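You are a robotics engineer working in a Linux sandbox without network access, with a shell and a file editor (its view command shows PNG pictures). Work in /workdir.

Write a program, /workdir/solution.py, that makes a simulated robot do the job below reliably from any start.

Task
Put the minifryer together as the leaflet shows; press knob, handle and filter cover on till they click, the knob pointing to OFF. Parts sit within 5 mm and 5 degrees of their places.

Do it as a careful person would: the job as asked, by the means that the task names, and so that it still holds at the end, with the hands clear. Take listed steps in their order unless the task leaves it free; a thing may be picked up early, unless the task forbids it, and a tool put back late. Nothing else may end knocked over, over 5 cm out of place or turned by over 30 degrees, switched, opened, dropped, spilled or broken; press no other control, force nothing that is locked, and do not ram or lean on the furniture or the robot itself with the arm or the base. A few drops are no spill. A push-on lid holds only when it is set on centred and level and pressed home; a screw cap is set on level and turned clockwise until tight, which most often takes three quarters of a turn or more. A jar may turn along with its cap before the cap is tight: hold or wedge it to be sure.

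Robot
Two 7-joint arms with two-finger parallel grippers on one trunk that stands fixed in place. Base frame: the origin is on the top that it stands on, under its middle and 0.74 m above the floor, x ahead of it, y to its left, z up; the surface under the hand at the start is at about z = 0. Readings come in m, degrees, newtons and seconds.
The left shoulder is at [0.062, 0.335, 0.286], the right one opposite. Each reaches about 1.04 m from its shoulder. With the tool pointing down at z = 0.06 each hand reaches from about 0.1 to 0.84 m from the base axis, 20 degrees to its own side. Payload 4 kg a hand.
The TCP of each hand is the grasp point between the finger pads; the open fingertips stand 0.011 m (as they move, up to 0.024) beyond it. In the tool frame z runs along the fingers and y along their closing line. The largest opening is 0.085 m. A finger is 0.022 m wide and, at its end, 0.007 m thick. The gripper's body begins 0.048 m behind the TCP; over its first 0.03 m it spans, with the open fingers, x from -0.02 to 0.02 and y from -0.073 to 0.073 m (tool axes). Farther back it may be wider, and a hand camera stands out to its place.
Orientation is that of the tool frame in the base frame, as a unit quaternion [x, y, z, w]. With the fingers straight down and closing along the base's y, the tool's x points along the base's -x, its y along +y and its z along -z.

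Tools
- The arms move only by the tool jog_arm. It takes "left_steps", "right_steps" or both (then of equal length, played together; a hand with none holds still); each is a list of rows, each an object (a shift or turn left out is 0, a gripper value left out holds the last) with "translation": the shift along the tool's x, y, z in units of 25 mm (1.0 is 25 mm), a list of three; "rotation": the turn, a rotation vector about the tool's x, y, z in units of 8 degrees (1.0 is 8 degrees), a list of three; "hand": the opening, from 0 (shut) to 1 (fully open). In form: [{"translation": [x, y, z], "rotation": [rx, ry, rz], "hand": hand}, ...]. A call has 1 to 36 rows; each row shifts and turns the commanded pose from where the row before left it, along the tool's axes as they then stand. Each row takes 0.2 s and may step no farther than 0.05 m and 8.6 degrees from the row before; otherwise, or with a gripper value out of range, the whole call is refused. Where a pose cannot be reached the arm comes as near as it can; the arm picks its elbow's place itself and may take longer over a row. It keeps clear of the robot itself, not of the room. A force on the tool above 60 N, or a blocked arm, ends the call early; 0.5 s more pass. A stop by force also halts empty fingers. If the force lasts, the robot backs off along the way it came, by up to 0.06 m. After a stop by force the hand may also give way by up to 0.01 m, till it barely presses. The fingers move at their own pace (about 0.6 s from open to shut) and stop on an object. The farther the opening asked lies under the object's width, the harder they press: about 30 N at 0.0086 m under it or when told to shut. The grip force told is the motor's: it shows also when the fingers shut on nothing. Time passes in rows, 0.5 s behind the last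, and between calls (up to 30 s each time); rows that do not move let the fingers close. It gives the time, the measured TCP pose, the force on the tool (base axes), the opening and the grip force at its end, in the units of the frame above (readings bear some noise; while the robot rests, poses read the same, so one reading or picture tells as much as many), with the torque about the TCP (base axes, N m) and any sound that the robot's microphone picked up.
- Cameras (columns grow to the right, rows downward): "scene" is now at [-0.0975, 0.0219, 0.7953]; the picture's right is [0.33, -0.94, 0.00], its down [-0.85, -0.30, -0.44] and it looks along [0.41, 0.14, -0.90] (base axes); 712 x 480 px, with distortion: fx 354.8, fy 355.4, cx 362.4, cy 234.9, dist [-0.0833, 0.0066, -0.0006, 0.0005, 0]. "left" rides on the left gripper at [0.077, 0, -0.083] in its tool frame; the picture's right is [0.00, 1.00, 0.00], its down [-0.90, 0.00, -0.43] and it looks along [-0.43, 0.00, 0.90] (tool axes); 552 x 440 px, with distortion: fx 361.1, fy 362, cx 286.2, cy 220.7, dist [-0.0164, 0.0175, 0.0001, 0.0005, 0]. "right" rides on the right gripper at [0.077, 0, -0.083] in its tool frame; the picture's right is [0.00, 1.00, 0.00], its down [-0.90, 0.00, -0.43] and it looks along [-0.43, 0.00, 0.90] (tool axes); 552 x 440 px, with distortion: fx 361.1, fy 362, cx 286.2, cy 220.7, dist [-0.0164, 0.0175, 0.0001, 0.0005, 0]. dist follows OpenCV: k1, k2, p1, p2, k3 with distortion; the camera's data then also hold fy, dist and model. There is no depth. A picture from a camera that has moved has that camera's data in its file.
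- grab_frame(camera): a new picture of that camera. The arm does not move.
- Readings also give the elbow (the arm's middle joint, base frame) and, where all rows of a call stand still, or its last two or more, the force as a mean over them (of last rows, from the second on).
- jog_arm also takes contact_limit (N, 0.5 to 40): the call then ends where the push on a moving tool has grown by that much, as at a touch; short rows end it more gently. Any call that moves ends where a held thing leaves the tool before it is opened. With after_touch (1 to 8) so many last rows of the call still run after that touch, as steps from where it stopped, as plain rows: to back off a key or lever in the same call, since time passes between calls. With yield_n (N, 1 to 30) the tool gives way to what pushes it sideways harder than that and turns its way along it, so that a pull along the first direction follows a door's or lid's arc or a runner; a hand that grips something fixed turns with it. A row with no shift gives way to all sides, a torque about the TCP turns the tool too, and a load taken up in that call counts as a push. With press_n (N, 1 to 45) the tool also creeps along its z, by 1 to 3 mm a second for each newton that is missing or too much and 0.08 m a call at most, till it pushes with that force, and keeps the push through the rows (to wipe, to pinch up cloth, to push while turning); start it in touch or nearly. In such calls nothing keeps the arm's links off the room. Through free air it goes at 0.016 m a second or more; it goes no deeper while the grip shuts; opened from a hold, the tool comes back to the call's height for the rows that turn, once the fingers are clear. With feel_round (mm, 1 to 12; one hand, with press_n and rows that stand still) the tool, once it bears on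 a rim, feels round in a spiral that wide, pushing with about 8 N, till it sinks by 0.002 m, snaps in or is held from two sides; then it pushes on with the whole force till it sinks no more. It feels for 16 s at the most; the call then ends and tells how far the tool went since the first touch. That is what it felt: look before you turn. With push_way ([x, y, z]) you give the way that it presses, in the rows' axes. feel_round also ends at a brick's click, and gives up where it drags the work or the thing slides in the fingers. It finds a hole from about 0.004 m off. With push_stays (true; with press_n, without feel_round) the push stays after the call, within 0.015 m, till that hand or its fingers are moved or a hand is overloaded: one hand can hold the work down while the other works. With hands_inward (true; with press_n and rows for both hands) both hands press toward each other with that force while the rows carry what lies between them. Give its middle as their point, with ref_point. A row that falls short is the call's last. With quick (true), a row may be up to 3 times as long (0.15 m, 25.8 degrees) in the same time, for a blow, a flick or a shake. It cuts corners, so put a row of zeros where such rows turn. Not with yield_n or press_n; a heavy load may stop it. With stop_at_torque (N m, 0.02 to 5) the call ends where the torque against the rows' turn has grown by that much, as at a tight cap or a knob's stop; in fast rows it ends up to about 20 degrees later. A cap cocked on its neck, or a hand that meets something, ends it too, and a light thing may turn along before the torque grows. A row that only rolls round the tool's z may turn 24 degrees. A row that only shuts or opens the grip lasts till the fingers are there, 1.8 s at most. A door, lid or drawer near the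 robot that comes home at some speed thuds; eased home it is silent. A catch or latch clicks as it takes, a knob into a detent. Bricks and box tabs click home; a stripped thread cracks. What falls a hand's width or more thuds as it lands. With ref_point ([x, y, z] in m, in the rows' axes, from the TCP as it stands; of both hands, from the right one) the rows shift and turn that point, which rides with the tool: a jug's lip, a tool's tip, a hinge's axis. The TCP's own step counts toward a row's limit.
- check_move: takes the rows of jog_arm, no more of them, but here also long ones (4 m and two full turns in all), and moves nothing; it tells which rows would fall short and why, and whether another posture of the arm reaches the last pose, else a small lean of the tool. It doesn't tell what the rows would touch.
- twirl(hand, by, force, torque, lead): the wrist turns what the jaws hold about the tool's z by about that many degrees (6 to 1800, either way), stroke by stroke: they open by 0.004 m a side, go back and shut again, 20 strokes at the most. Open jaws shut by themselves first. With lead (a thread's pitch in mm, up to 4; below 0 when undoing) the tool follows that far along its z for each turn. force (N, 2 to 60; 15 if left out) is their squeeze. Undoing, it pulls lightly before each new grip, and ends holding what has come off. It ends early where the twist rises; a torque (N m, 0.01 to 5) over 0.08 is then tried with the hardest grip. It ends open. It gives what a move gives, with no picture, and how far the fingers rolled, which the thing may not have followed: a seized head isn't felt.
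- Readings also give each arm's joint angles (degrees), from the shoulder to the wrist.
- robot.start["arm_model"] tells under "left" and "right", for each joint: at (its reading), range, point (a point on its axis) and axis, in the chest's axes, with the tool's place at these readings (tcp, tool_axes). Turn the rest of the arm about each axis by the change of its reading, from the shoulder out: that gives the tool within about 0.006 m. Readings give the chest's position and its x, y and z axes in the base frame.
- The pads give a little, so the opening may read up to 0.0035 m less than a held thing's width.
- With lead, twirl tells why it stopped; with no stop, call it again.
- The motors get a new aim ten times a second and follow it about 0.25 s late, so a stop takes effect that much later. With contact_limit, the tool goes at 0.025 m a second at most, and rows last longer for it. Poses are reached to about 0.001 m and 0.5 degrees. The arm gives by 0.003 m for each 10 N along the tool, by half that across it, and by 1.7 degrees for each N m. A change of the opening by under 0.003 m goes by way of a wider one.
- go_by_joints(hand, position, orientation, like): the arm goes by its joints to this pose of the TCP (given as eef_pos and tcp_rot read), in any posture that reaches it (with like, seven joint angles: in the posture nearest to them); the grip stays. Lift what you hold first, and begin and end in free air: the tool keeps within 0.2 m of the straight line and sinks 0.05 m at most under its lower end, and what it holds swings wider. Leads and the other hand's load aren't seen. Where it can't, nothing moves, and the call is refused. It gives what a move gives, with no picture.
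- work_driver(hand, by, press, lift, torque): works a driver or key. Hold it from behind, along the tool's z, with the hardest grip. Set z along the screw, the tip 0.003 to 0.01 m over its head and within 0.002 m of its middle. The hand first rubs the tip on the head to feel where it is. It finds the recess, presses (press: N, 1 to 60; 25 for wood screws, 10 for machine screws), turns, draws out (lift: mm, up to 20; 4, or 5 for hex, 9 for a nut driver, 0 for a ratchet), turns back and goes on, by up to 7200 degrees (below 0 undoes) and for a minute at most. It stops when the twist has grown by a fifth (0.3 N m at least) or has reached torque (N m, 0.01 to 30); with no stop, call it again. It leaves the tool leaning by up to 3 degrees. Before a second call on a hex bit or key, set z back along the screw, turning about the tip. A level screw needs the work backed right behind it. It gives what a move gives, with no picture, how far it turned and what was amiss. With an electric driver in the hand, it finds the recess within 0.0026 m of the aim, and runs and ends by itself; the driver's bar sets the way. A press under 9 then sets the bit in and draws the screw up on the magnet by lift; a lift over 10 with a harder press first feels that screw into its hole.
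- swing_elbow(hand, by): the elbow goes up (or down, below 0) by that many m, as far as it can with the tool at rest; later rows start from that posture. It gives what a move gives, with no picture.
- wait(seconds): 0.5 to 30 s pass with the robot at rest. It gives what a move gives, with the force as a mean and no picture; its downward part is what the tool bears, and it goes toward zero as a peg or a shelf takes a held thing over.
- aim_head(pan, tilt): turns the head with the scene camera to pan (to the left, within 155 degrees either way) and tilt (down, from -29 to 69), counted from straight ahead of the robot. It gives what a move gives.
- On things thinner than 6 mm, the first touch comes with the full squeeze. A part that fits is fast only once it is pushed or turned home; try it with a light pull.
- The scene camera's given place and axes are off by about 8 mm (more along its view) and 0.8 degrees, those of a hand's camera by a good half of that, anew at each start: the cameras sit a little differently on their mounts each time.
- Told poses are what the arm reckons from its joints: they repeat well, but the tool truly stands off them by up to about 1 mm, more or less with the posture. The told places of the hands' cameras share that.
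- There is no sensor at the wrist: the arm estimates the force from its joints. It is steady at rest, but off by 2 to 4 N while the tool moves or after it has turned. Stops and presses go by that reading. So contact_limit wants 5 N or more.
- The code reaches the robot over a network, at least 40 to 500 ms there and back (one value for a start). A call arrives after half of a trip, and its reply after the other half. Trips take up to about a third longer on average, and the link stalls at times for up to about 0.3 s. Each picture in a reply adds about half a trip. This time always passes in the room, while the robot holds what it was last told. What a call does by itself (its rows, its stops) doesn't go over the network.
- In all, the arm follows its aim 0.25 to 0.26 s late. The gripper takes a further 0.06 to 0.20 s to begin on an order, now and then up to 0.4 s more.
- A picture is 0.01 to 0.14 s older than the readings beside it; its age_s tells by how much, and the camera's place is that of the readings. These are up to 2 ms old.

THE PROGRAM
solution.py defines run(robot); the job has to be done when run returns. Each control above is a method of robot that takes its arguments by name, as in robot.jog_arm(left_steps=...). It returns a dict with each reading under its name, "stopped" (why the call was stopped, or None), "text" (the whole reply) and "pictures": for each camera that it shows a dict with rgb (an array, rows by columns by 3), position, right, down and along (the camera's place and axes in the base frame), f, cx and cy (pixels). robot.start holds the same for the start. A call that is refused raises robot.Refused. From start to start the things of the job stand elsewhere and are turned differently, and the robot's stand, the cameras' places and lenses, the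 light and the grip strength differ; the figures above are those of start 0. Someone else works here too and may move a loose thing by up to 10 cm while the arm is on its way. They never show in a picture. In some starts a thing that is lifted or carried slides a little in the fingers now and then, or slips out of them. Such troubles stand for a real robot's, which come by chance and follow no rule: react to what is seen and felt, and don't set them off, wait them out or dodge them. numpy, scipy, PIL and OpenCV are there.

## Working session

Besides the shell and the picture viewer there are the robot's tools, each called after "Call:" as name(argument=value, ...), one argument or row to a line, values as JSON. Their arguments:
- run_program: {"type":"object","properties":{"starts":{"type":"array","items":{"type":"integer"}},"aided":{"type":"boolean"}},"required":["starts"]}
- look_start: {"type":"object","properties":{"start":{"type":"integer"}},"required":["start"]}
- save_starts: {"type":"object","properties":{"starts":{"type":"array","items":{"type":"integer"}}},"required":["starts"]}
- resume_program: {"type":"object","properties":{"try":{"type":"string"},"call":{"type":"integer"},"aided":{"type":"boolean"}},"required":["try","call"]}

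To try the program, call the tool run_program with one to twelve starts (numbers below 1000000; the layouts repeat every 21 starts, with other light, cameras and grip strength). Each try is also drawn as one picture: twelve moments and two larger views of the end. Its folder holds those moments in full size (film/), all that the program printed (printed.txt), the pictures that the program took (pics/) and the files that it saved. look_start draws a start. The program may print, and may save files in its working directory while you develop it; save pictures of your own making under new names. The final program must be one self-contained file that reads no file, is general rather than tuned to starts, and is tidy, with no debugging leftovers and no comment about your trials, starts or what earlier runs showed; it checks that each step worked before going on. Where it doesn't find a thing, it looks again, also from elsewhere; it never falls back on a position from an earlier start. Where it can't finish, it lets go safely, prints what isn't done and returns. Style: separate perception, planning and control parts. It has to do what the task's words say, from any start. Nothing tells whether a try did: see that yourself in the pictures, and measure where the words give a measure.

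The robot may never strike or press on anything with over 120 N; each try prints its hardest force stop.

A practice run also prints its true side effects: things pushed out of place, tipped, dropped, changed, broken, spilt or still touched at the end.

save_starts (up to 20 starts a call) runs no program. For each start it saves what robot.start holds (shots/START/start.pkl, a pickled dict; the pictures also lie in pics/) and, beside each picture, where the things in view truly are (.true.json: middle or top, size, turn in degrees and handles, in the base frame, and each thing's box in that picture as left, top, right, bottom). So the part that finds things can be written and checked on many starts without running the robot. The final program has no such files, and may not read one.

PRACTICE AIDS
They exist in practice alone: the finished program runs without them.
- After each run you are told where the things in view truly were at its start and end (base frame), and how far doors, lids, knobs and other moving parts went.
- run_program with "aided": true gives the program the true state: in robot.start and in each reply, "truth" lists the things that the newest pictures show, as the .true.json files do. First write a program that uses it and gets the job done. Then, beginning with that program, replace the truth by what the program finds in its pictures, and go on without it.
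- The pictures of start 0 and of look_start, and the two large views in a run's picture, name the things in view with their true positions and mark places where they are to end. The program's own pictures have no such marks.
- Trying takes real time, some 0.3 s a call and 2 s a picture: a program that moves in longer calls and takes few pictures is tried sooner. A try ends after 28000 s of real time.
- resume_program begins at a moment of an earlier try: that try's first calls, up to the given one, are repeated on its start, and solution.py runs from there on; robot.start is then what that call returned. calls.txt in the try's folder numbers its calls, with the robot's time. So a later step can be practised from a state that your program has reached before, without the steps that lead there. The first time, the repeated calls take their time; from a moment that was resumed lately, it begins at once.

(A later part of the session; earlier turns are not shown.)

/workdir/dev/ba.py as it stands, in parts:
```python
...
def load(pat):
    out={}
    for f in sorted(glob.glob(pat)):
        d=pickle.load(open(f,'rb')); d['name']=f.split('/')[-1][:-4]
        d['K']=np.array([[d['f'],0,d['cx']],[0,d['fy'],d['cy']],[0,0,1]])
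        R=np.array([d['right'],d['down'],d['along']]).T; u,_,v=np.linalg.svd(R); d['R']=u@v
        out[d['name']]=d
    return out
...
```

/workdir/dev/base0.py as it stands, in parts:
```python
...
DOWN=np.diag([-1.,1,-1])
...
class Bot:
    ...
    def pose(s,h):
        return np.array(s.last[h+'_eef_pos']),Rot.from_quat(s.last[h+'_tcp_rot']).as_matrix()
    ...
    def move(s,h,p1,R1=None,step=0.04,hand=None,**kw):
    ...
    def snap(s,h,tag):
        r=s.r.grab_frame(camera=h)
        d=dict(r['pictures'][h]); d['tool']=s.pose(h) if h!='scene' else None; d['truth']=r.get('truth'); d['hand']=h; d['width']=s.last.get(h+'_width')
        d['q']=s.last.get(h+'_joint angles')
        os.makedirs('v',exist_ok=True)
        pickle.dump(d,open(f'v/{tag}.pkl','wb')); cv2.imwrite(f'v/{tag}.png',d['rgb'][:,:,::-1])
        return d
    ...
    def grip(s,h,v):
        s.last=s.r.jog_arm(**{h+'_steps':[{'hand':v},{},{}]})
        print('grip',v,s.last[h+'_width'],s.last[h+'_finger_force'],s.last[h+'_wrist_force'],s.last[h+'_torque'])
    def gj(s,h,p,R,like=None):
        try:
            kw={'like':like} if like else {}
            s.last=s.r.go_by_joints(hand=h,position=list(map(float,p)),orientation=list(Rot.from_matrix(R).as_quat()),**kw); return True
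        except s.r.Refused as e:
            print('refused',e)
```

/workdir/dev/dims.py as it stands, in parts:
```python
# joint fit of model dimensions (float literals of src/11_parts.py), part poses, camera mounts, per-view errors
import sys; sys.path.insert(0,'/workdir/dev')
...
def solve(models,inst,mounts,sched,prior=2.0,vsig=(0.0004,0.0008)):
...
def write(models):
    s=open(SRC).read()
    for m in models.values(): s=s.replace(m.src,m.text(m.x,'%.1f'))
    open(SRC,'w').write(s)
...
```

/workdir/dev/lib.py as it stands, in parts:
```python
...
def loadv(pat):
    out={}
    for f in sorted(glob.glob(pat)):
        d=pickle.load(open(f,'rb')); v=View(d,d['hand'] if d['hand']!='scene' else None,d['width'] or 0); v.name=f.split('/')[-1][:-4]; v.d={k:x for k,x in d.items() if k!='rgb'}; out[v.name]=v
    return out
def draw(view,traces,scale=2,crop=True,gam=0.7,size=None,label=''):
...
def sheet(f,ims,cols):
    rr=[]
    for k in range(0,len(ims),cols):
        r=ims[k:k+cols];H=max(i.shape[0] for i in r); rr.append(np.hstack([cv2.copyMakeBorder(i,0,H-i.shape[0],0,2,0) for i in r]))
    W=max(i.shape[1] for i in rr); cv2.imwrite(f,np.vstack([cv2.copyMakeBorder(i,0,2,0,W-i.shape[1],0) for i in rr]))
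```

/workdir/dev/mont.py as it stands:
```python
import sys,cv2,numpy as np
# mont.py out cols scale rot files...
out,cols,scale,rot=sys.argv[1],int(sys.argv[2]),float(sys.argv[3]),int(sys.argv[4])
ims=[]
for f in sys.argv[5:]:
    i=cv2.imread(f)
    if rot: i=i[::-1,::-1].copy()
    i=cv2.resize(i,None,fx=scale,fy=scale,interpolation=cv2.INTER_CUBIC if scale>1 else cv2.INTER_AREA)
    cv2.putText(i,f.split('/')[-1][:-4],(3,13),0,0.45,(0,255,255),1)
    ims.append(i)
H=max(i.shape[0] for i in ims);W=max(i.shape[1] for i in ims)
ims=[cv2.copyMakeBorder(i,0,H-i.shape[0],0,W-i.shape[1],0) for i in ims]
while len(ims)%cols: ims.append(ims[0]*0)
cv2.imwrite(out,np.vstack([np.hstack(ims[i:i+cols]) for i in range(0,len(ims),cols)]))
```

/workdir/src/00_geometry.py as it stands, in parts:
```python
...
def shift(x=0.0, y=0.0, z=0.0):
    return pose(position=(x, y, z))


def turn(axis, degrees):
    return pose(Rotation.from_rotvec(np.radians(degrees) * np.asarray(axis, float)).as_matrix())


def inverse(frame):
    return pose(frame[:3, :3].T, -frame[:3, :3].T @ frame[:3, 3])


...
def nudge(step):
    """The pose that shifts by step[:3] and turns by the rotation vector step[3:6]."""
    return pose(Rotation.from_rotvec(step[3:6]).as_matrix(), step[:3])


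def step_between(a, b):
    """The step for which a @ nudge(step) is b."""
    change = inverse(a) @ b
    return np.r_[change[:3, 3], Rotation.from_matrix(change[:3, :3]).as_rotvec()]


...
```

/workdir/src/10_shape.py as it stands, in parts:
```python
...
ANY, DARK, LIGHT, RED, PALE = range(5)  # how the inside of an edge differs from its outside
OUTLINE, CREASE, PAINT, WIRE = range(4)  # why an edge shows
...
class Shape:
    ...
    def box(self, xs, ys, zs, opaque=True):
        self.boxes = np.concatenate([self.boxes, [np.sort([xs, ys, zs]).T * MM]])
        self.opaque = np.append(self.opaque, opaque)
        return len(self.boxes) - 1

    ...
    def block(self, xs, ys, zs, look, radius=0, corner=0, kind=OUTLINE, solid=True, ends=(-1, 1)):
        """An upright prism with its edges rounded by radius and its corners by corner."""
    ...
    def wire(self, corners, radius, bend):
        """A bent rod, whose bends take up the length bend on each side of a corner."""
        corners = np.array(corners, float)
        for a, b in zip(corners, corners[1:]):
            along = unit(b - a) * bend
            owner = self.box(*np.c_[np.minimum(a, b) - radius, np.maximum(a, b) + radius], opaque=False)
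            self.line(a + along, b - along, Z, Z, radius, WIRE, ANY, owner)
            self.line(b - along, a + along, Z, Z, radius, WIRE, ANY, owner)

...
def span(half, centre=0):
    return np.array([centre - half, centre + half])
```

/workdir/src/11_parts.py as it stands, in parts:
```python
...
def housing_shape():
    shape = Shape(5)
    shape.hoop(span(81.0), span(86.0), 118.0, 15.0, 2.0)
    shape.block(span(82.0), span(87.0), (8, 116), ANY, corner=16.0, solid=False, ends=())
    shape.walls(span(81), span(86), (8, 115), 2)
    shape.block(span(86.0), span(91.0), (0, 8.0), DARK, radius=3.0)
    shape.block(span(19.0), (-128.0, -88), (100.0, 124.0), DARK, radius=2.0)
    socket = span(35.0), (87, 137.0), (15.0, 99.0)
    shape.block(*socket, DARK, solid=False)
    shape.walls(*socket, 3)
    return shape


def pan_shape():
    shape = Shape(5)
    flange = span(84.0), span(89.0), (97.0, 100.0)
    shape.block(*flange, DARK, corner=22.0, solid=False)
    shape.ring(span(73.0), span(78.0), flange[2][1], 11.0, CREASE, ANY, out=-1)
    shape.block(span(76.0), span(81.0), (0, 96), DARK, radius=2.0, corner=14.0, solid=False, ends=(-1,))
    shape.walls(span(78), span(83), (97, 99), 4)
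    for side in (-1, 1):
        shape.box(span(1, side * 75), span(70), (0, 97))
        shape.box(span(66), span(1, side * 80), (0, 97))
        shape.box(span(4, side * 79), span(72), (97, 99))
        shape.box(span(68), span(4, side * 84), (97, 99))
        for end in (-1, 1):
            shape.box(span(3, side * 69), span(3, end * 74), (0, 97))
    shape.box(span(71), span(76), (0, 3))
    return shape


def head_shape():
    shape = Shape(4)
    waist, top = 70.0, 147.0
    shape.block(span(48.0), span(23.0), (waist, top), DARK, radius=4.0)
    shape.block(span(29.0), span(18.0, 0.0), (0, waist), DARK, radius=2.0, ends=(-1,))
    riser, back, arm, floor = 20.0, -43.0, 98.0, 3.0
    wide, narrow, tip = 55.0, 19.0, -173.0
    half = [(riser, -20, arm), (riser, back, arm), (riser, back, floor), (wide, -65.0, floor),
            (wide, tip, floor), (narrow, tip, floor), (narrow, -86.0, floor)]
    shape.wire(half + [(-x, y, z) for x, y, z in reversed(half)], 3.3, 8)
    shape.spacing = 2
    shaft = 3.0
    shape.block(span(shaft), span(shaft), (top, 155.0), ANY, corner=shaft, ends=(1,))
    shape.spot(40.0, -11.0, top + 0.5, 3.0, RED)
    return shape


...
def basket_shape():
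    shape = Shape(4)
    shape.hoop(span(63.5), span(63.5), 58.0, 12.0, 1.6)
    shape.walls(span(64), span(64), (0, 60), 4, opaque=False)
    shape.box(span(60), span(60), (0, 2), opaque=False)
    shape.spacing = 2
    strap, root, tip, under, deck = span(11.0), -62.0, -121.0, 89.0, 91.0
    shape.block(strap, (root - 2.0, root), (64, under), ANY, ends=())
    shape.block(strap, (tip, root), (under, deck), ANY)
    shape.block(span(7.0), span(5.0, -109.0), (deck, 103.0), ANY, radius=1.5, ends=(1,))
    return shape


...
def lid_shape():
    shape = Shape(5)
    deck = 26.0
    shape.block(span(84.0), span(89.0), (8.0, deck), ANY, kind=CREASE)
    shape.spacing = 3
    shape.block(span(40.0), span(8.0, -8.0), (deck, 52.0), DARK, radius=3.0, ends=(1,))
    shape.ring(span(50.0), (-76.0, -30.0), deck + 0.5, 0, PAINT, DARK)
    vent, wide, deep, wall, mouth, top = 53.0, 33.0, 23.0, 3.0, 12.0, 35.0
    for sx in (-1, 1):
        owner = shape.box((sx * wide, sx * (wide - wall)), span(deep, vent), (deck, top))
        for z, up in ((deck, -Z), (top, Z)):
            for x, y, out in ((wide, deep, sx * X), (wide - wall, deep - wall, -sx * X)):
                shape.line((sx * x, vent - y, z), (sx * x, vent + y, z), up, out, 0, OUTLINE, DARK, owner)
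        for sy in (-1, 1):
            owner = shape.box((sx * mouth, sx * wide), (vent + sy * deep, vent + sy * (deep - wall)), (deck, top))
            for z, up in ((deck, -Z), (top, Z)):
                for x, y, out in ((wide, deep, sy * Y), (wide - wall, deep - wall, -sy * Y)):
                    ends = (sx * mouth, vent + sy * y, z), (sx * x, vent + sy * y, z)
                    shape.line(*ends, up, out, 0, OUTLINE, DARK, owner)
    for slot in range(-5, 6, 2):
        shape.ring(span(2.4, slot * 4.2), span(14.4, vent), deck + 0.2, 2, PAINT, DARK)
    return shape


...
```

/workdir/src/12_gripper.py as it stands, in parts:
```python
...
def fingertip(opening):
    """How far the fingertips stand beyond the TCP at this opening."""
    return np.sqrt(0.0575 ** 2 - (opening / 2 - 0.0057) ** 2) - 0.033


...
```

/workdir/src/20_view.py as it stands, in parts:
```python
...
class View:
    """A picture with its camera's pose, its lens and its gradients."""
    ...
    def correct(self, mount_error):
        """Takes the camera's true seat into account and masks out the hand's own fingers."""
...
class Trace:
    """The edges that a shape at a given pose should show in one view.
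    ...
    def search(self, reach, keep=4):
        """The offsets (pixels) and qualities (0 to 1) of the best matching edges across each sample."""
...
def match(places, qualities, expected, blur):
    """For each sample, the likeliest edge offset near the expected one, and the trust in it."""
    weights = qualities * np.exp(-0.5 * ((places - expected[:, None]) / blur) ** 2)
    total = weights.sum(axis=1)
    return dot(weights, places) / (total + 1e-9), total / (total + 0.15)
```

View /tmp/a.png

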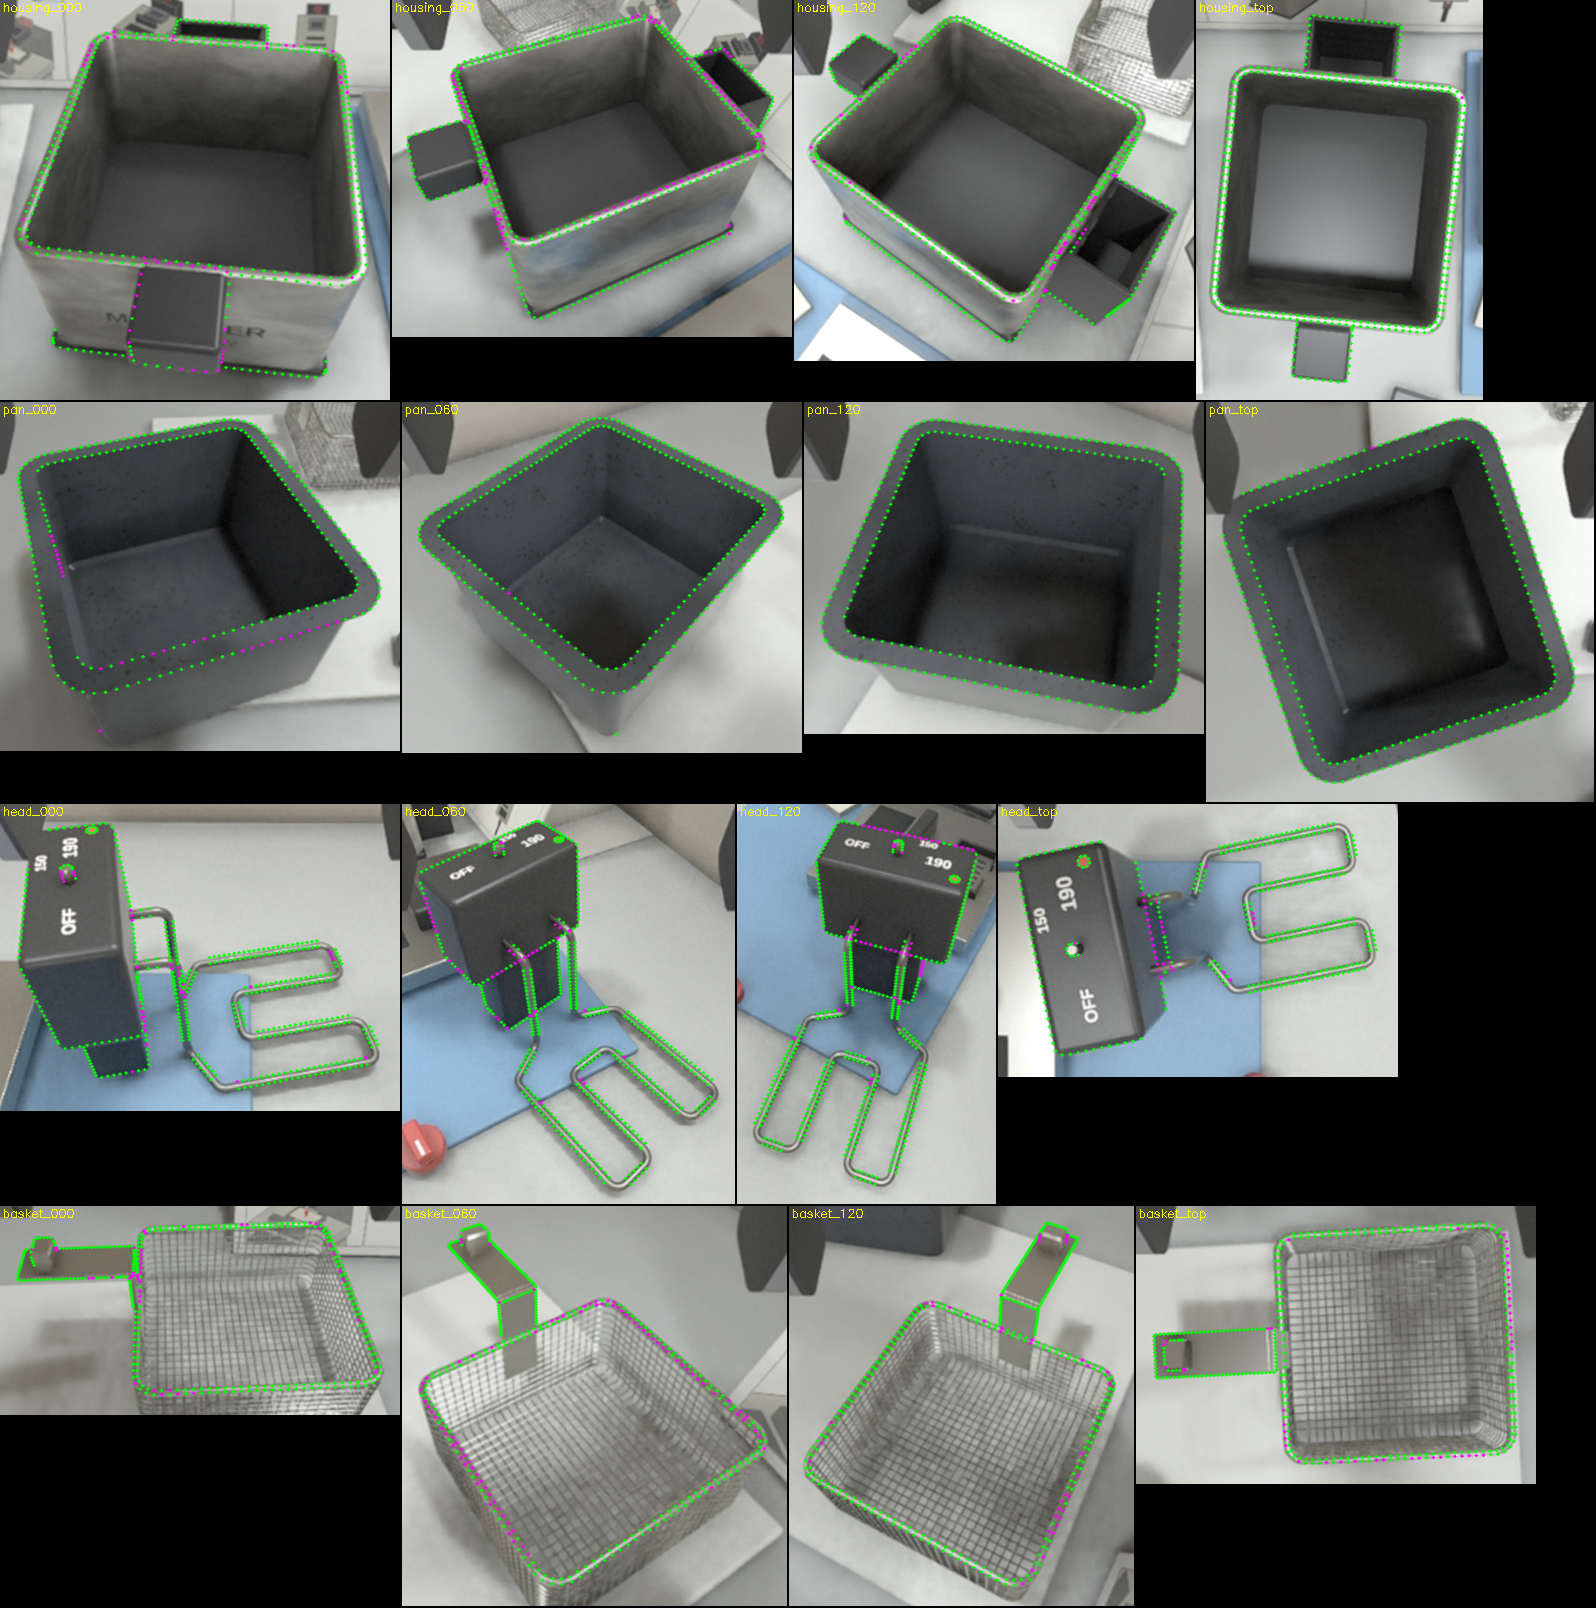

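```bash
cd /workdir; python3 - <<'E'
s=open('src/11_parts.py').read()
s=s.replace("shape.block(span(76.0), span(81.0), (0, 96), DARK, radius=2.0, corner=14.0","shape.block(span(75.0), span(80.0), (0, 96), DARK, radius=2.0, corner=13.0")
s=s.replace("span(1, side * 75), span(70)","span(0.5, side * 73.5), span(67)").replace("span(66), span(1, side * 80)","span(62), span(0.5, side * 78.5)").replace("span(3, side * 69), span(3, end * 74)","span(1, side * 70), span(1, end * 75)").replace("shape.box(span(71), span(76), (0, 3))","shape.box(span(69), span(74), (1, 3))").replace("(97.0, 100.0)","(98.0, 100.0)")
s=s.replace("waist, top = 70.0, 147.0","waist, top = 72.0, 146.0").replace("span(48.0), span(23.0), (waist, top), DARK, radius=4.0","span(50.0), span(23.0), (waist, top), DARK, radius=5.0").replace("20.0, -43.0, 98.0, 3.0","20.0, -45.5, 98.5, 3.0").replace("55.0, 19.0, -173.0","54.5, 19.6, -173.0").replace("3.3, 8)","3.0, 8)")
s=s.replace("span(19.0), (-128.0, -88), (100.0, 124.0), DARK, radius=2.0","span(20.0), (-128.0, -88), (97.0, 124.0), DARK, radius=4.0").replace("(15.0, 99.0)","(6.0, 99.0)").replace("= 53.0, 33.0","= 52.0, 33.0").replace("(8.0, deck)","(7.0, deck)").replace("58.0, 12.0, 1.6","60.0, 11.5, 1.5").replace("-62.0, -121.0","-62.8, -122.0").replace("-109.0","-108.2")
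open('src/11_parts.py','w').write(s)
s=open('src/10_shape.py').read()
s=s.replace("radius, WIRE, ANY, owner","radius, WIRE, DARK, owner")
open('src/10_shape.py','w').write(s)
E
cat > src/21_fit.py <<'E'
@dataclass
class Fit:
    frame: np.ndarray
    score: float  # the share of the expected edges that were found
    count: int  # how many edge samples were in sight


WIDE = ((16, 6.0), (10, 3.0), (5, 1.5), (3, 0.9), (3, 0.7))  # search reach and tolerance, in pixels
CLOSE = WIDE[1:]
FINE = WIDE[2:]


def freedom(across, height, tilt, yaw):
    """How far a pose may be expected to be off, from millimetres and degrees."""
    return np.r_[np.array([across, across, height]) * MM, np.radians([tilt, tilt, yaw])]


def judge(shape, frame, views, others=()):
    found = []
    for view in views:
        trace = Trace(view, shape, frame, others)
        if len(trace.index):
            places, qualities = trace.search(3)
            found.extend((qualities * np.exp(-0.5 * places ** 2)).max(axis=1))
    return Fit(frame, float(np.sum(found)) / (len(found) + 5), len(found))


def fit_edges(shape, guess, views, spread, others=(), schedule=CLOSE):
    """Moves a shape from the guess till its edges lie on those of the views."""
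    frame = guess
    for reach, blur in schedule:
        traces = [trace for trace in (Trace(view, shape, frame, others) for view in views) if len(trace.index)]
        if not traces:
            break
        jacobian = np.concatenate([trace.jacobian for trace in traces])
        places, qualities = (np.concatenate(found) for found in zip(*(trace.search(reach) for trace in traces)))
        away, step = step_between(guess, frame), np.zeros(6)
        for tolerance in blur * np.linspace(1.3, 0.9, 6):
            offsets, trust = match(places, qualities, jacobian @ step, tolerance)
            weighted = jacobian.T * trust / max(blur, 1.0) ** 2
            step = np.linalg.solve(weighted @ jacobian + np.diag(spread ** -2), weighted @ offsets - away / spread ** 2)
        frame = frame @ nudge(step)
    return judge(shape, frame, views, others)


E
cat > dev/exp1.py <<'E'
import sys; sys.path.insert(0,'/workdir/dev')
from lib import *
from base0 import Bot,DOWN,Rz,Ry,Rx
mounts=pickle.load(open('/workdir/dev/mounts7.pkl','rb'))
NAMES={'housing':('minifryer housing',-4.5,62),'pan':('oil pan',0,50),'head':('control head',76.5,77),'basket':('small fry basket',28.5,52),'lid':('minifryer lid',0,26),'filter':('grease filter',0,4.5),'knob':('heat knob',0,11),'handle':('basket handle',36.5,9),'cover':('filter cover',0,6.5)}
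SH={k:globals()[k+'_shape']() for k in NAMES}
D=pose(DOWN)
class Exp(Bot):
    def __init__(s,r):
        super().__init__(r); s.T={}; s.n=0; s.truth(r.start.get('truth'))
    def truth(s,tr):
        for t in tr or []:
            for k,(n,y,z) in NAMES.items():
                if t['name']==n: s.T[k]=shift(*t['centre'])@turn(Z,t['yaw'])@shift(0,y*MM,-z*MM); s.T[k,'tilt']=t['tilt']
    def look(s,h,tag):
        s.last=s.r.wait(seconds=0.5); s.n+=1
        d=s.snap(h,f'{s.n:02d}_{tag}'); s.truth(d['truth']); v=View(d,h,d['width']); v.correct(nudge(mounts[h])); return v
    def tool(s,h): p,R=s.pose(h); return pose(R,p)
    def mv(s,h,T,**k): return s.move(h,T[:3,3],T[:3,:3],**k)
    def up(s,T,z): T=T.copy();T[2,3]=z;return T
    def fit(s,k,T,v,sp,oth=()):
        f=fit_edges(SH[k],T,[v],sp,oth); d=step_between(T,f.frame); print('fit',k,round(f.score,2),f.count,(d[:3]*1e3).round(1),np.degrees(d[3:]).round(1)); return f.frame
    def say(s,h): print('   ',{k:v for k,v in s.last.items() if k.startswith(h+'_') and 'joint' not in k and 'elbow' not in k and 'rot' not in k or not k.startswith(('left','right','chest','head','text','truth','pict'))})
    def pick(s,h,k,G,w):
        P=s.T[k]@G
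        s.gj(h,s.up(P,0.36)[:3,3],P[:3,:3]); s.grip(h,w); s.mv(h,shift(z=0.07)@P); v=s.look(h,k+'_pre'); T=s.fit(k,s.T[k],v,freedom(1,.1,.1,1)); P=T@G
        s.mv(h,P,step=0.01); s.grip(h,0); v=s.look(h,k+'_grip'); T=s.fit(k,T,v,freedom(1,.5,1,1)); I=inverse(s.tool(h))@T
        s.mv(h,shift(z=0.04)@P,step=0.01); v=s.look(h,k+'_lift'); T=s.fit(k,s.tool(h)@I,v,freedom(2,2,5,2)); s.say(h); print('tilt',s.T[k,'tilt'])
        s.mv(h,s.up(P,0.36),step=0.025); return inverse(s.tool(h))@T
    def carry(s,h,P):
        s.gj(h,s.up(P,0.36)[:3,3],P[:3,:3])
    def rel(s,k,to='housing'):
        d=step_between(s.T[to],s.T[k]); print('REL',k,to,(d[:3]*1e3).round(1),np.degrees(d[5]).round(1),s.T[k,'tilt'])
    def place(s,h,k,I,goal,w,hover,press=0):
        s.carry(h,goal@inverse(I)); s.mv(h,shift(z=hover)@goal@inverse(I),step=0.02); v=s.look(h,k+'_hover')
        I=inverse(s.tool(h))@s.fit(k,s.tool(h)@I,v,freedom(2,2,5,2)); s.mv(h,shift(z=hover)@goal@inverse(I))
        s.mv(h,shift(z=-0.006)@goal@inverse(I),step=0.005,contact_limit=8); s.say(h); s.look(h,k+'_touch'); s.rel(k)
        print('depth',(s.tool(h)@I)[2,3]-goal[2,3])
        if press:
            s.last=s.r.jog_arm(**{h+'_steps':[{}]*8},press_n=press); s.say(h); s.look(h,k+'_press'); s.rel(k); print('depth',(s.tool(h)@I)[2,3]-goal[2,3])
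        s.grip(h,w); s.say(h); s.mv(h,shift(z=0.07)@s.tool(h),step=0.01); v=s.look(h,k+'_done'); s.rel(k)
        T=s.fit(k,s.T[k],v,freedom(1,.5,.3,1)); s.mv(h,s.up(s.tool(h),0.4)); s.look(h,k+'_far'); return T
def grasp(x,y,ztip,w,yaw): return shift(x*MM,y*MM,ztip*MM+fingertip(w*MM))@turn(Z,yaw)@D
E
cat > solution.py <<'E'
import sys; sys.path.insert(0,'/workdir/dev')
from exp1 import *
def run(robot):
    b=Exp(robot); H=b.T['housing']
    b.move('right',[0.35,-0.45,0.4])
    I=b.pick('left','pan',grasp(78.5,0,78,11,90),0.45)
    b.place('left','pan',I,H@shift(z=.021)@turn(Z,180),0.4,0.11)
    b.move('left',[0.35,0.5,0.4])
    I=b.pick('right','head',grasp(0,0,115,46,0),0.9)
    T=b.place('right','head',I,H@shift(0,.112,.027),0.8,0.11)
E
```

```text
(no output)
```

Call:
run_program(
  starts=[7],
  aided=true,
)

```text
start 7: the program ran to its end; ended at 92 s after 58 calls; force stops 0; side effects: none; picture: runs/006_start7/film.png
truly, at the start (base frame, m): minifryer housing middle [0.392, 0.118, 0.062], turned -95.0 degrees; oil pan middle [0.239, 0.54, 0.058], turned 109.0 degrees; control head middle [0.489, -0.317, 0.085], turned 12.0 degrees; small fry basket middle [0.447, 0.386, 0.06], turned -176.0 degrees; minifryer lid middle [0.435, -0.101, 0.034], turned -90.0 degrees; grease filter middle [0.29, -0.041, 0.013], turned 164.0 degrees; heat knob middle [0.355, -0.331, 0.019], turned 97.0 degrees; basket handle middle [0.202, 0.34, 0.017], turned 168.0 degrees; filter cover middle [0.159, 0.043, 0.007], turned 163.0 degrees; minifryer leaflet middle [0.65, 0.145, 0.133], turned -90.0 degrees; blue prep board middle [0.365, -0.171, 0.004], turned -90.0 degrees; white prep board middle [0.35, 0.41, 0.004], turned -86.0 degrees
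truly, at the end (base frame, m): minifryer housing middle [0.391, 0.118, 0.062], turned -96.0 degrees; oil pan middle [0.39, 0.125, 0.128], turned 84.0 degrees; control head middle [0.407, -0.016, 0.079], turned 55.0 degrees; small fry basket middle [0.447, 0.386, 0.06], turned -176.0 degrees; minifryer lid middle [0.435, -0.101, 0.034], turned -90.0 degrees; grease filter middle [0.29, -0.041, 0.013], turned 164.0 degrees; heat knob middle [0.355, -0.331, 0.019], turned 97.0 degrees; basket handle middle [0.202, 0.34, 0.017], turned 168.0 degrees; filter cover middle [0.159, 0.043, 0.007], turned 163.0 degrees; minifryer leaflet middle [0.65, 0.145, 0.133], turned -90.0 degrees; white prep board middle [0.35, 0.41, 0.004], turned -86.0 degrees
5}
REL pan housing [-52.5   7.9 198. ] -180.0 18
depth -0.00572607490401093
grip 0.4 0.0344 0.0 [0.3, 0.2, -0.4] [-0.06, 0.05, -0.13]
    {'stopped': None, 't': 41.4, 'left_eef_pos': [0.4073, 0.2299, 0.3197], 'left_wrist_force': [0.3, 0.2, -0.4], 'left_mean force': [0.32, 0.04, -0.78], 'left_torque': [-0.06, 0.05, -0.13], 'left_width': 0.0344, 'left_finger_force': 0.0}
REL pan housing [-6.8  1.9 78. ] -180.0 36
fit pan 0.28 278 [ 5.5 -0.1 -0.1] [ 0.1 -0.3  0.1]
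grip 0.9 0.0773 0.0 [-0.9, -1.2, 0.1] [-0.03, -0.33, 0.07]
fit head 0.62 368 [ 0.5  0.6 -0. ] [-0.   0.3 -1.2]
grip 0 0.046 22.6 [-0.7, -0.9, 0.0] [0.16, -0.17, 0.13]
fit head 0.59 338 [-0.3 -0.5 -1.5] [-0.1  0.6  0.1]
fit head 0.75 332 [1.6 0.3 0. ] [-0.2 -0.9  0.7]
    {'stopped': None, 't': 67.2, 'right_eef_pos': [0.4744, -0.2414, 0.1846], 'right_wrist_force': [-2.1, -1.0, -4.1], 'right_mean force': [-1.91, -1.13, -3.8], 'right_torque': [0.16, -0.48, 0.06], 'right_width': 0.046, 'right_finger_force': 22.3}
tilt 0
right move [0.5001 0.111  0.4507] err [ -0.5  -1.  -84.1]
fit head 0.16 332 [-3.1 -4.5 -0.9] [ 0.7  0.4 -1.6]
right move [0.5081 0.1092 0.4515] err [ -8.9   1.2 -83.7]
STOP stopped in row 6 (right hand): the force on the tool changed by as much as was asked; the commanded pose now lies on the row's line, as far along as the tool got
right move [0.5081 0.1092 0.3355] err [-3.1 -0.9 16.9]
    {'stopped': "stopped in row 6 (right hand): the force on the tool changed by as much as was asked; the commanded pose now lies on the row's line, as far along as the tool got", 't': 82.6, 'right_eef_pos': [0.505, 0.1083, 0.3524], 'right_wrist_force': [-0.5, -0.5, -4.7], 'right_torque': [0.07, -0.13, -0.04], 'right_width': 0.046, 'right_finger_force': 22.9, 'stopped in row 6 (right hand)': "the force on the tool changed by as much as was asked; the commanded pose now lies on the row's line, as far along as the tool got"}
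REL head housing [ -2.4 116.  217. ] 1.0 1
depth 0.010968734386360392
grip 0.8 0.0689 0.1 [-0.6, -0.4, -1.9] [0.12, -0.15, -0.06]
    {'stopped': None, 't': 86.7, 'right_eef_pos': [0.5033, 0.1091, 0.3526], 'right_wrist_force': [-0.6, -0.4, -1.9], 'right_mean force': [-0.67, -0.3, -2.31], 'right_torque': [0.12, -0.15, -0.06], 'right_width': 0.0689, 'right_finger_force': 0.1}
right move [0.5033 0.1091 0.4226] err [  0.4   0.4 -64.2]
REL head housing [ 94.5 -32.5   2. ] 151.0 151
fit head 0.07 445 [-1.4 -5.7  0.2] [ 0.5 -0.2  0.7]
right move [0.5036 0.1096 0.4   ] err [  0.3   0.3 -40.4]
```

```bash
cd /workdir; cut -c1-330 runs/006_start7/printed.txt | head -12; V=runs/006_start7/v; python3 dev/mont.py /tmp/a.png 3 0.7 1 $V/0{2,3,4}*.png
```

```text
grip 0.45 0.0389 0.1 [-0.2, 0.9, -3.9] [0.15, 0.02, -0.15]
fit pan 0.7 106 [-0.3  0.1 -0.1] [-0.1 -0.   0.3]
grip 0 0.0111 22.6 [-1.9, 2.5, -1.3] [-0.23, -0.25, -0.18]
fit pan 0.72 28 [-0.1  0.   0. ] [-0.1 -0.3  0. ]
fit pan 0.53 29 [-0.  -0.3  0.1] [-0.2 -0.5  0.1]
    {'stopped': None, 't': 21.3, 'left_eef_pos': [0.2128, 0.6136, 0.1504], 'left_wrist_force': [-2.1, 2.6, -4.2], 'left_mean force': [-2.06, 2.51, -4.34], 'left_torque': [-0.13, -0.12, -0.26], 'left_width': 0.0107, 'left_finger_force': 22.6}
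tilt 18
fit pan 0.2 286 [-2.5  3.5 -0.7] [-0.8 -4.4 -0.5]
    {'stopped': None, 't': 38.1, 'left_eef_pos': [0.4072, 0.2303, 0.3194], 'left_wrist_force': [0.3, 0.2, -2.7], 'left_torque': [0.1, 0.09, -0.02], 'left_width': 0.0107, 'left_finger_force': 22.5}
REL pan housing [-52.5   7.9 198. ] -180.0 18
depth -0.00572607490401093
grip 0.4 0.0344 0.0 [0.3, 0.2, -0.4] [-0.06, 0.05, -0.13]
```

View /workdir/runs/006_start7/film.png

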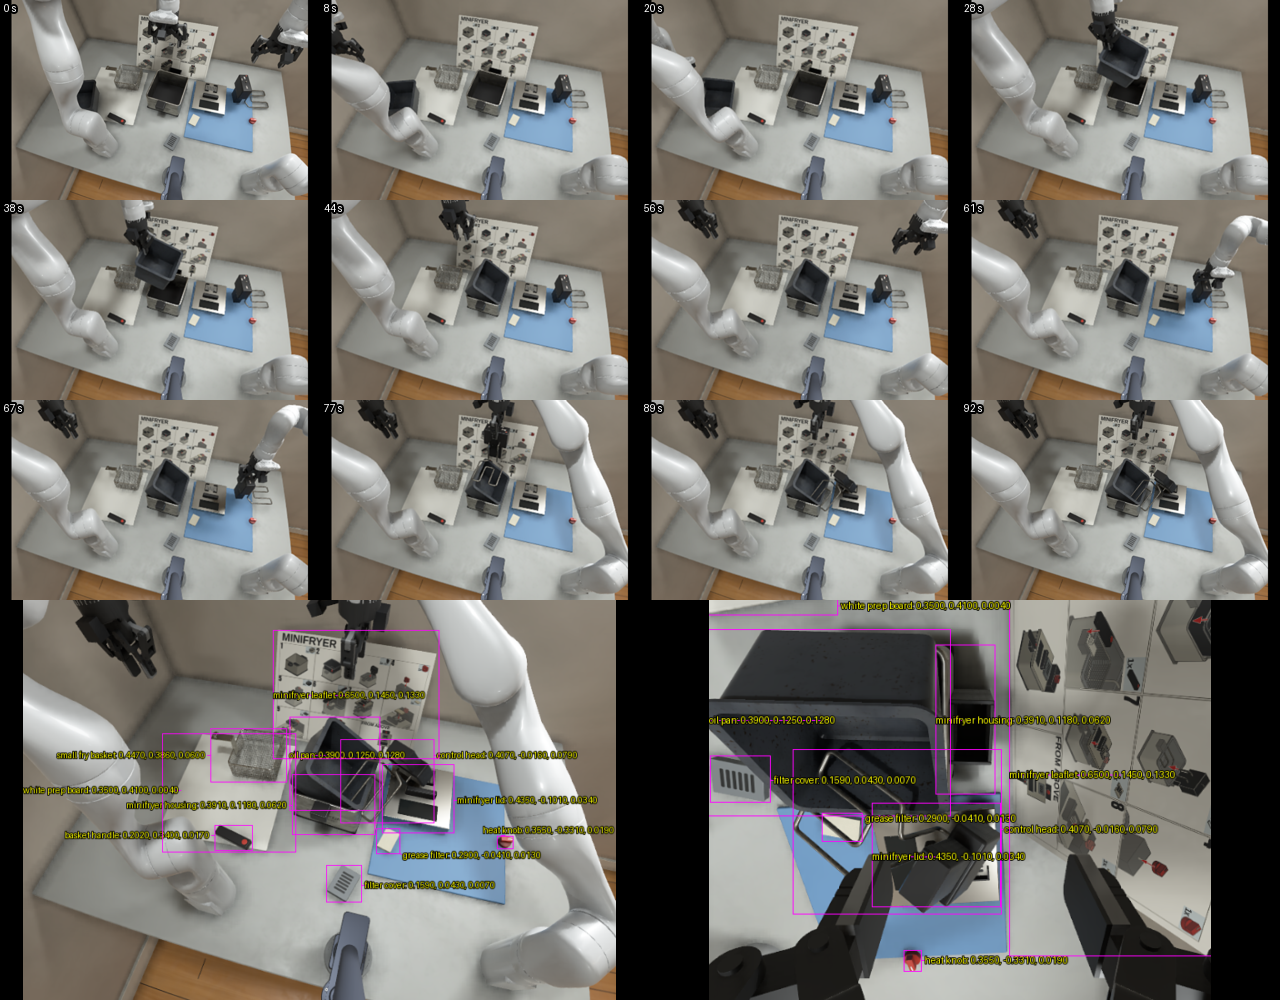

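View /tmp/a.png

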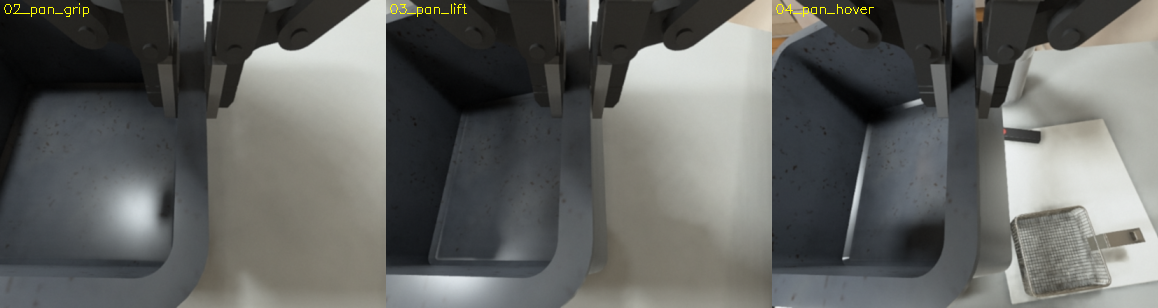

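```bash
cd /workdir; sed -i 's/s.mv(h,s.up(P,0.36),step=0.025); return inverse(s.tool(h))@T/I=inverse(s.tool(h))@T; s.mv(h,s.up(P,0.33),step=0.025); return I/; s/s.up(P,0.36)/s.up(P,0.33)/g; s/s.up(s.tool(h),0.4)/s.up(s.tool(h),0.34)/' dev/exp1.py
cat > solution.py <<'E'
import sys; sys.path.insert(0,'/workdir/dev')
from exp1 import *
def run(robot):
    b=Exp(robot); H=b.T['housing']
    b.move('right',[0.35,-0.45,0.4])
    h='left'
    def G(a): return shift(.0785,0,.099)@turn(Y,a)@shift(z=fingertip(.011)-0.028)@turn(Z,90)@D
    I=b.pick('left','pan',G(16),0.5)
    print(step_between(inverse(G(16)),I))
    goal=H@shift(z=.021)@turn(Z,180)
    b.carry(h,goal@G(16)); b.mv(h,shift(z=0.11)@goal@G(16)); b.look(h,'hover'); b.rel('pan')
    b.mv(h,shift(z=0.035)@goal@G(16),step=0.005,contact_limit=8); b.look(h,'in'); b.rel('pan'); b.say(h)
    b.mv(h,shift(z=0.035)@goal@shift(.002)@G(0),step=0.001); b.look(h,'in'); b.rel('pan'); b.say(h)
    b.mv(h,shift(z=-0.004)@goal@shift(.002)@G(0),step=0.004,contact_limit=8); b.look(h,'in'); b.rel('pan'); b.say(h)
    b.grip(h,0.35); b.mv(h,shift(z=0.2)@b.tool(h)); b.look(h,'in'); b.rel('pan'); print(step_between(H,b.T['housing']))
    b.move('left',[0.35,0.5,0.4])
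    I=b.pick('right','head',grasp(0,0,115,46,0),0.9)
    T=b.place('right','head',I,b.T['housing']@shift(0,.112,.027),0.8,0.11)
E
```

```text
(no output)
```

Call:
run_program(
  starts=[7],
  aided=true,
)

```text
start 7: the program ran to its end; ended at 91 s after 60 calls; force stops 0; side effects: none; picture: runs/007_start7/film.png
truly, at the start (base frame, m): minifryer housing middle [0.392, 0.118, 0.062], turned -95.0 degrees; oil pan middle [0.239, 0.54, 0.058], turned 109.0 degrees; control head middle [0.489, -0.317, 0.085], turned 12.0 degrees; small fry basket middle [0.447, 0.386, 0.06], turned -176.0 degrees; minifryer lid middle [0.435, -0.101, 0.034], turned -90.0 degrees; grease filter middle [0.29, -0.041, 0.013], turned 164.0 degrees; heat knob middle [0.355, -0.331, 0.019], turned 97.0 degrees; basket handle middle [0.202, 0.34, 0.017], turned 168.0 degrees; filter cover middle [0.159, 0.043, 0.007], turned 163.0 degrees; minifryer leaflet middle [0.65, 0.145, 0.133], turned -90.0 degrees; blue prep board middle [0.365, -0.171, 0.004], turned -90.0 degrees; white prep board middle [0.35, 0.41, 0.004], turned -86.0 degrees
truly, at the end (base frame, m): minifryer housing middle [0.392, 0.118, 0.062], turned -95.0 degrees; oil pan middle [0.388, 0.119, 0.071], turned 85.0 degrees; control head middle [0.409, 0.117, 0.143], turned -95.0 degrees; small fry basket middle [0.447, 0.386, 0.06], turned -176.0 degrees; minifryer lid middle [0.435, -0.101, 0.034], turned -90.0 degrees; grease filter middle [0.29, -0.041, 0.013], turned 164.0 degrees; heat knob middle [0.355, -0.331, 0.019], turned 97.0 degrees; basket handle middle [0.202, 0.34, 0.017], turned 168.0 degrees; filter cover middle [0.159, 0.043, 0.007], turned 163.0 degrees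; minifryer leaflet middle [0.65, 0.145, 0.133], turned -90.0 degrees; white prep board middle [0.35, 0.41, 0.004], turned -86.0 degrees
, 'left_torque': [-0.1, 0.14, -0.36], 'left_width': 0.0105, 'left_finger_force': 22.6}
STOP stopped in row 5 (left hand): the force on the tool changed by as much as was asked; the commanded pose now lies on the row's line, as far along as the tool got
left move [0.3945 0.1986 0.1125] err [ 0.5 -1.1 29.2]
REL pan housing [-4.6  0.1 41. ] -180.0 4
    {'stopped': None, 't': 41.4, 'left_eef_pos': [0.395, 0.1975, 0.1417], 'left_wrist_force': [-1.2, -2.2, -1.7], 'left_mean force': [-1.13, -2.33, -1.54], 'left_torque': [-0.24, -0.21, 0.08], 'left_width': 0.0105, 'left_finger_force': 23.1}
grip 0.35 0.03 0.1 [-0.7, 1.2, 1.0] [-0.24, -0.24, 0.06]
REL pan housing [-0.6  0.4 21. ] -180.0 0
[0. 0. 0. 0. 0. 0.]
grip 0.9 0.0773 0.1 [1.3, -2.1, -1.9] [0.14, -0.11, 0.11]
fit head 0.62 368 [ 0.5  0.8 -0.1] [-0.   0.3 -1.2]
grip 0 0.046 22.6 [0.2, -0.2, -0.4] [-0.13, -0.06, 0.09]
fit head 0.58 336 [-0.2  0.1 -1.3] [-0.1  0.6 -0. ]
fit head 0.75 332 [1.2 0.2 0. ] [-0.1 -0.8  0.8]
    {'stopped': None, 't': 65.6, 'right_eef_pos': [0.474, -0.2404, 0.1848], 'right_wrist_force': [0.1, -2.1, -4.5], 'right_mean force': [-0.05, -2.1, -4.57], 'right_torque': [0.13, -0.06, 0.01], 'right_width': 0.046, 'right_finger_force': 22.6}
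tilt 1
fit head 0.38 321 [3.9 2.3 0.4] [ 1.2 -1.8  0.2]
STOP stopped in row 11 (right hand): the force on the tool changed by as much as was asked; the commanded pose now lies on the row's line, as far along as the tool got
right move [0.499  0.1085 0.1585] err [ 0.4  0.9 78.3]
    {'stopped': "stopped in row 11 (right hand): the force on the tool changed by as much as was asked; the commanded pose now lies on the row's line, as far along as the tool got", 't': 80.8, 'right_eef_pos': [0.4994, 0.1094, 0.2368], 'right_wrist_force': [-1.0, 0.7, -2.1], 'right_torque': [-0.13, -0.41, 0.1], 'right_width': 0.046, 'right_finger_force': 22.5, 'stopped in row 11 (right hand)': "the force on the tool changed by as much as was asked; the commanded pose now lies on the row's line, as far along as the tool got"}
REL head housing [ -1.6 111.  102. ] 0.0 2
depth 0.07228091582126683
grip 0.8 0.0689 0.9 [-1.2, 0.8, 0.2] [-0.15, -0.21, -0.05]
    {'stopped': None, 't': 84.1, 'right_eef_pos': [0.4989, 0.1084, 0.2371], 'right_wrist_force': [-1.2, 0.8, 0.2], 'right_mean force': [-1.22, 0.75, -0.16], 'right_torque': [-0.15, -0.21, -0.05], 'right_width': 0.0689, 'right_finger_force': 0.9}
REL head housing [-0.5 98.  66. ] 0.0 18
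fit head 0.14 344 [-3.1 -2.9  0.2] [ 0.7 -0.4 -0.7]
```

```bash
cd /workdir; cut -c1-250 runs/007_start7/printed.txt | head -24
```

```text
grip 0.5 0.0433 0.0 [0.1, -0.1, -4.5] [0.07, 0.03, -0.12]
fit pan 0.73 210 [ 0.   0.4 -0.4] [-0.1 -0.1  0.3]
grip 0 0.0107 22.5 [-0.5, 2.8, -2.6] [-0.29, 0.23, -0.14]
fit pan 0.36 46 [-0.5 -0.6 -0. ] [-0.2 -0.1  0.2]
fit pan 0.65 47 [ 1.6  0.2 -0.3] [ 0.2 -1.  -0.1]
    {'stopped': None, 't': 20.5, 'left_eef_pos': [0.2126, 0.6135, 0.1432], 'left_wrist_force': [-2.0, 1.4, -5.7], 'left_mean force': [-2.04, 1.33, -5.81], 'left_torque': [-0.14, 0.04, -0.3], 'left_width': 0.0107, 'left_finger_force': 22.9}
tilt 3
[ 0.00119886  0.00077498  0.00038192  0.00624169 -0.01532075 -0.00055126]
REL pan housing [ -3.5  -0.8 127. ] -180.0 3
REL pan housing [-2.6 -0.7 53. ] -180.0 3
    {'stopped': None, 't': 34.9, 'left_eef_pos': [0.3944, 0.1951, 0.1514], 'left_wrist_force': [0.2, 0.7, -2.2], 'left_mean force': [0.16, 0.78, -2.13], 'left_torque': [0.06, 0.09, 0.01], 'left_width': 0.0107, 'left_finger_force': 22.5}
REL pan housing [-4.6  0.1 51. ] -180.0 4
    {'stopped': None, 't': 38.0, 'left_eef_pos': [0.3952, 0.1979, 0.1519], 'left_wrist_force': [-0.5, -2.6, -2.9], 'left_mean force': [-0.46, -2.62, -2.94], 'left_torque': [-0.1, 0.14, -0.36], 'left_width': 0.0105, 'left_finger_force': 22.6}
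STOP stopped in row 5 (left hand): the force on the tool changed by as much as was asked; the commanded pose now lies on the row's line, as far along as the tool got
left move [0.3945 0.1986 0.1125] err [ 0.5 -1.1 29.2]
REL pan housing [-4.6  0.1 41. ] -180.0 4
    {'stopped': None, 't': 41.4, 'left_eef_pos': [0.395, 0.1975, 0.1417], 'left_wrist_force': [-1.2, -2.2, -1.7], 'left_mean force': [-1.13, -2.33, -1.54], 'left_torque': [-0.24, -0.21, 0.08], 'left_width': 0.0105, 'left_finger_force': 23.1}
grip 0.35 0.03 0.1 [-0.7, 1.2, 1.0] [-0.24, -0.24, 0.06]
REL pan housing [-0.6  0.4 21. ] -180.0 0
[0. 0. 0. 0. 0. 0.]
grip 0.9 0.0773 0.1 [1.3, -2.1, -1.9] [0.14, -0.11, 0.11]
fit head 0.62 368 [ 0.5  0.8 -0.1] [-0.   0.3 -1.2]
grip 0 0.046 22.6 [0.2, -0.2, -0.4] [-0.13, -0.06, 0.09]
fit head 0.58 336 [-0.2  0.1 -1.3] [-0.1  0.6 -0. ]
```

```bash
cd /workdir; cat > /tmp/a.py <<'E'
import sys; sys.path.insert(0,'/workdir/dev')
from exp1 import *
V=loadv('/workdir/runs/007_start7/v/*head*.pkl'); ims=[]
I=inverse(grasp(0,0,115,46,0))
for n,v in list(V.items())[1:5]:
    v.correct(nudge(mounts[v.hand])); f=fit_edges(SH['head'],v.tool@I,[v],freedom(5,3,3,2),schedule=WIDE); d=step_between(v.tool@I,f.frame); print(n,f.score,(d[:3]*1e3).round(1),np.degrees(d[3:]).round(1))
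    H=shift(.392,.118)@turn(Z,-95)@shift(0,-.0045)
    ims.append(draw(v,[Trace(v,SH['head'],f.frame),Trace(v,SH['housing'],H,[(SH['head'],f.frame)])],scale=1.4,crop=False))
sheet('/tmp/a.png',ims,2)
E
python3 /tmp/a.py
```

```text
10_head_grip 0.7084530606498326 [ 0.3 -0.6 -1.7] [-0.2 -0.   0.8]
11_head_lift 0.7547555895040503 [ 0.4 -0.6 -1.7] [-0.2 -0.1  0.7]
12_head_hover 0.38338614488157435 [ 4.9  2.7 -1. ] [ 1.  -1.9  0.9]
13_head_touch 0.38030538059077973 [-1.7  1.  -1.4] [0.4 0.6 0.6]
```

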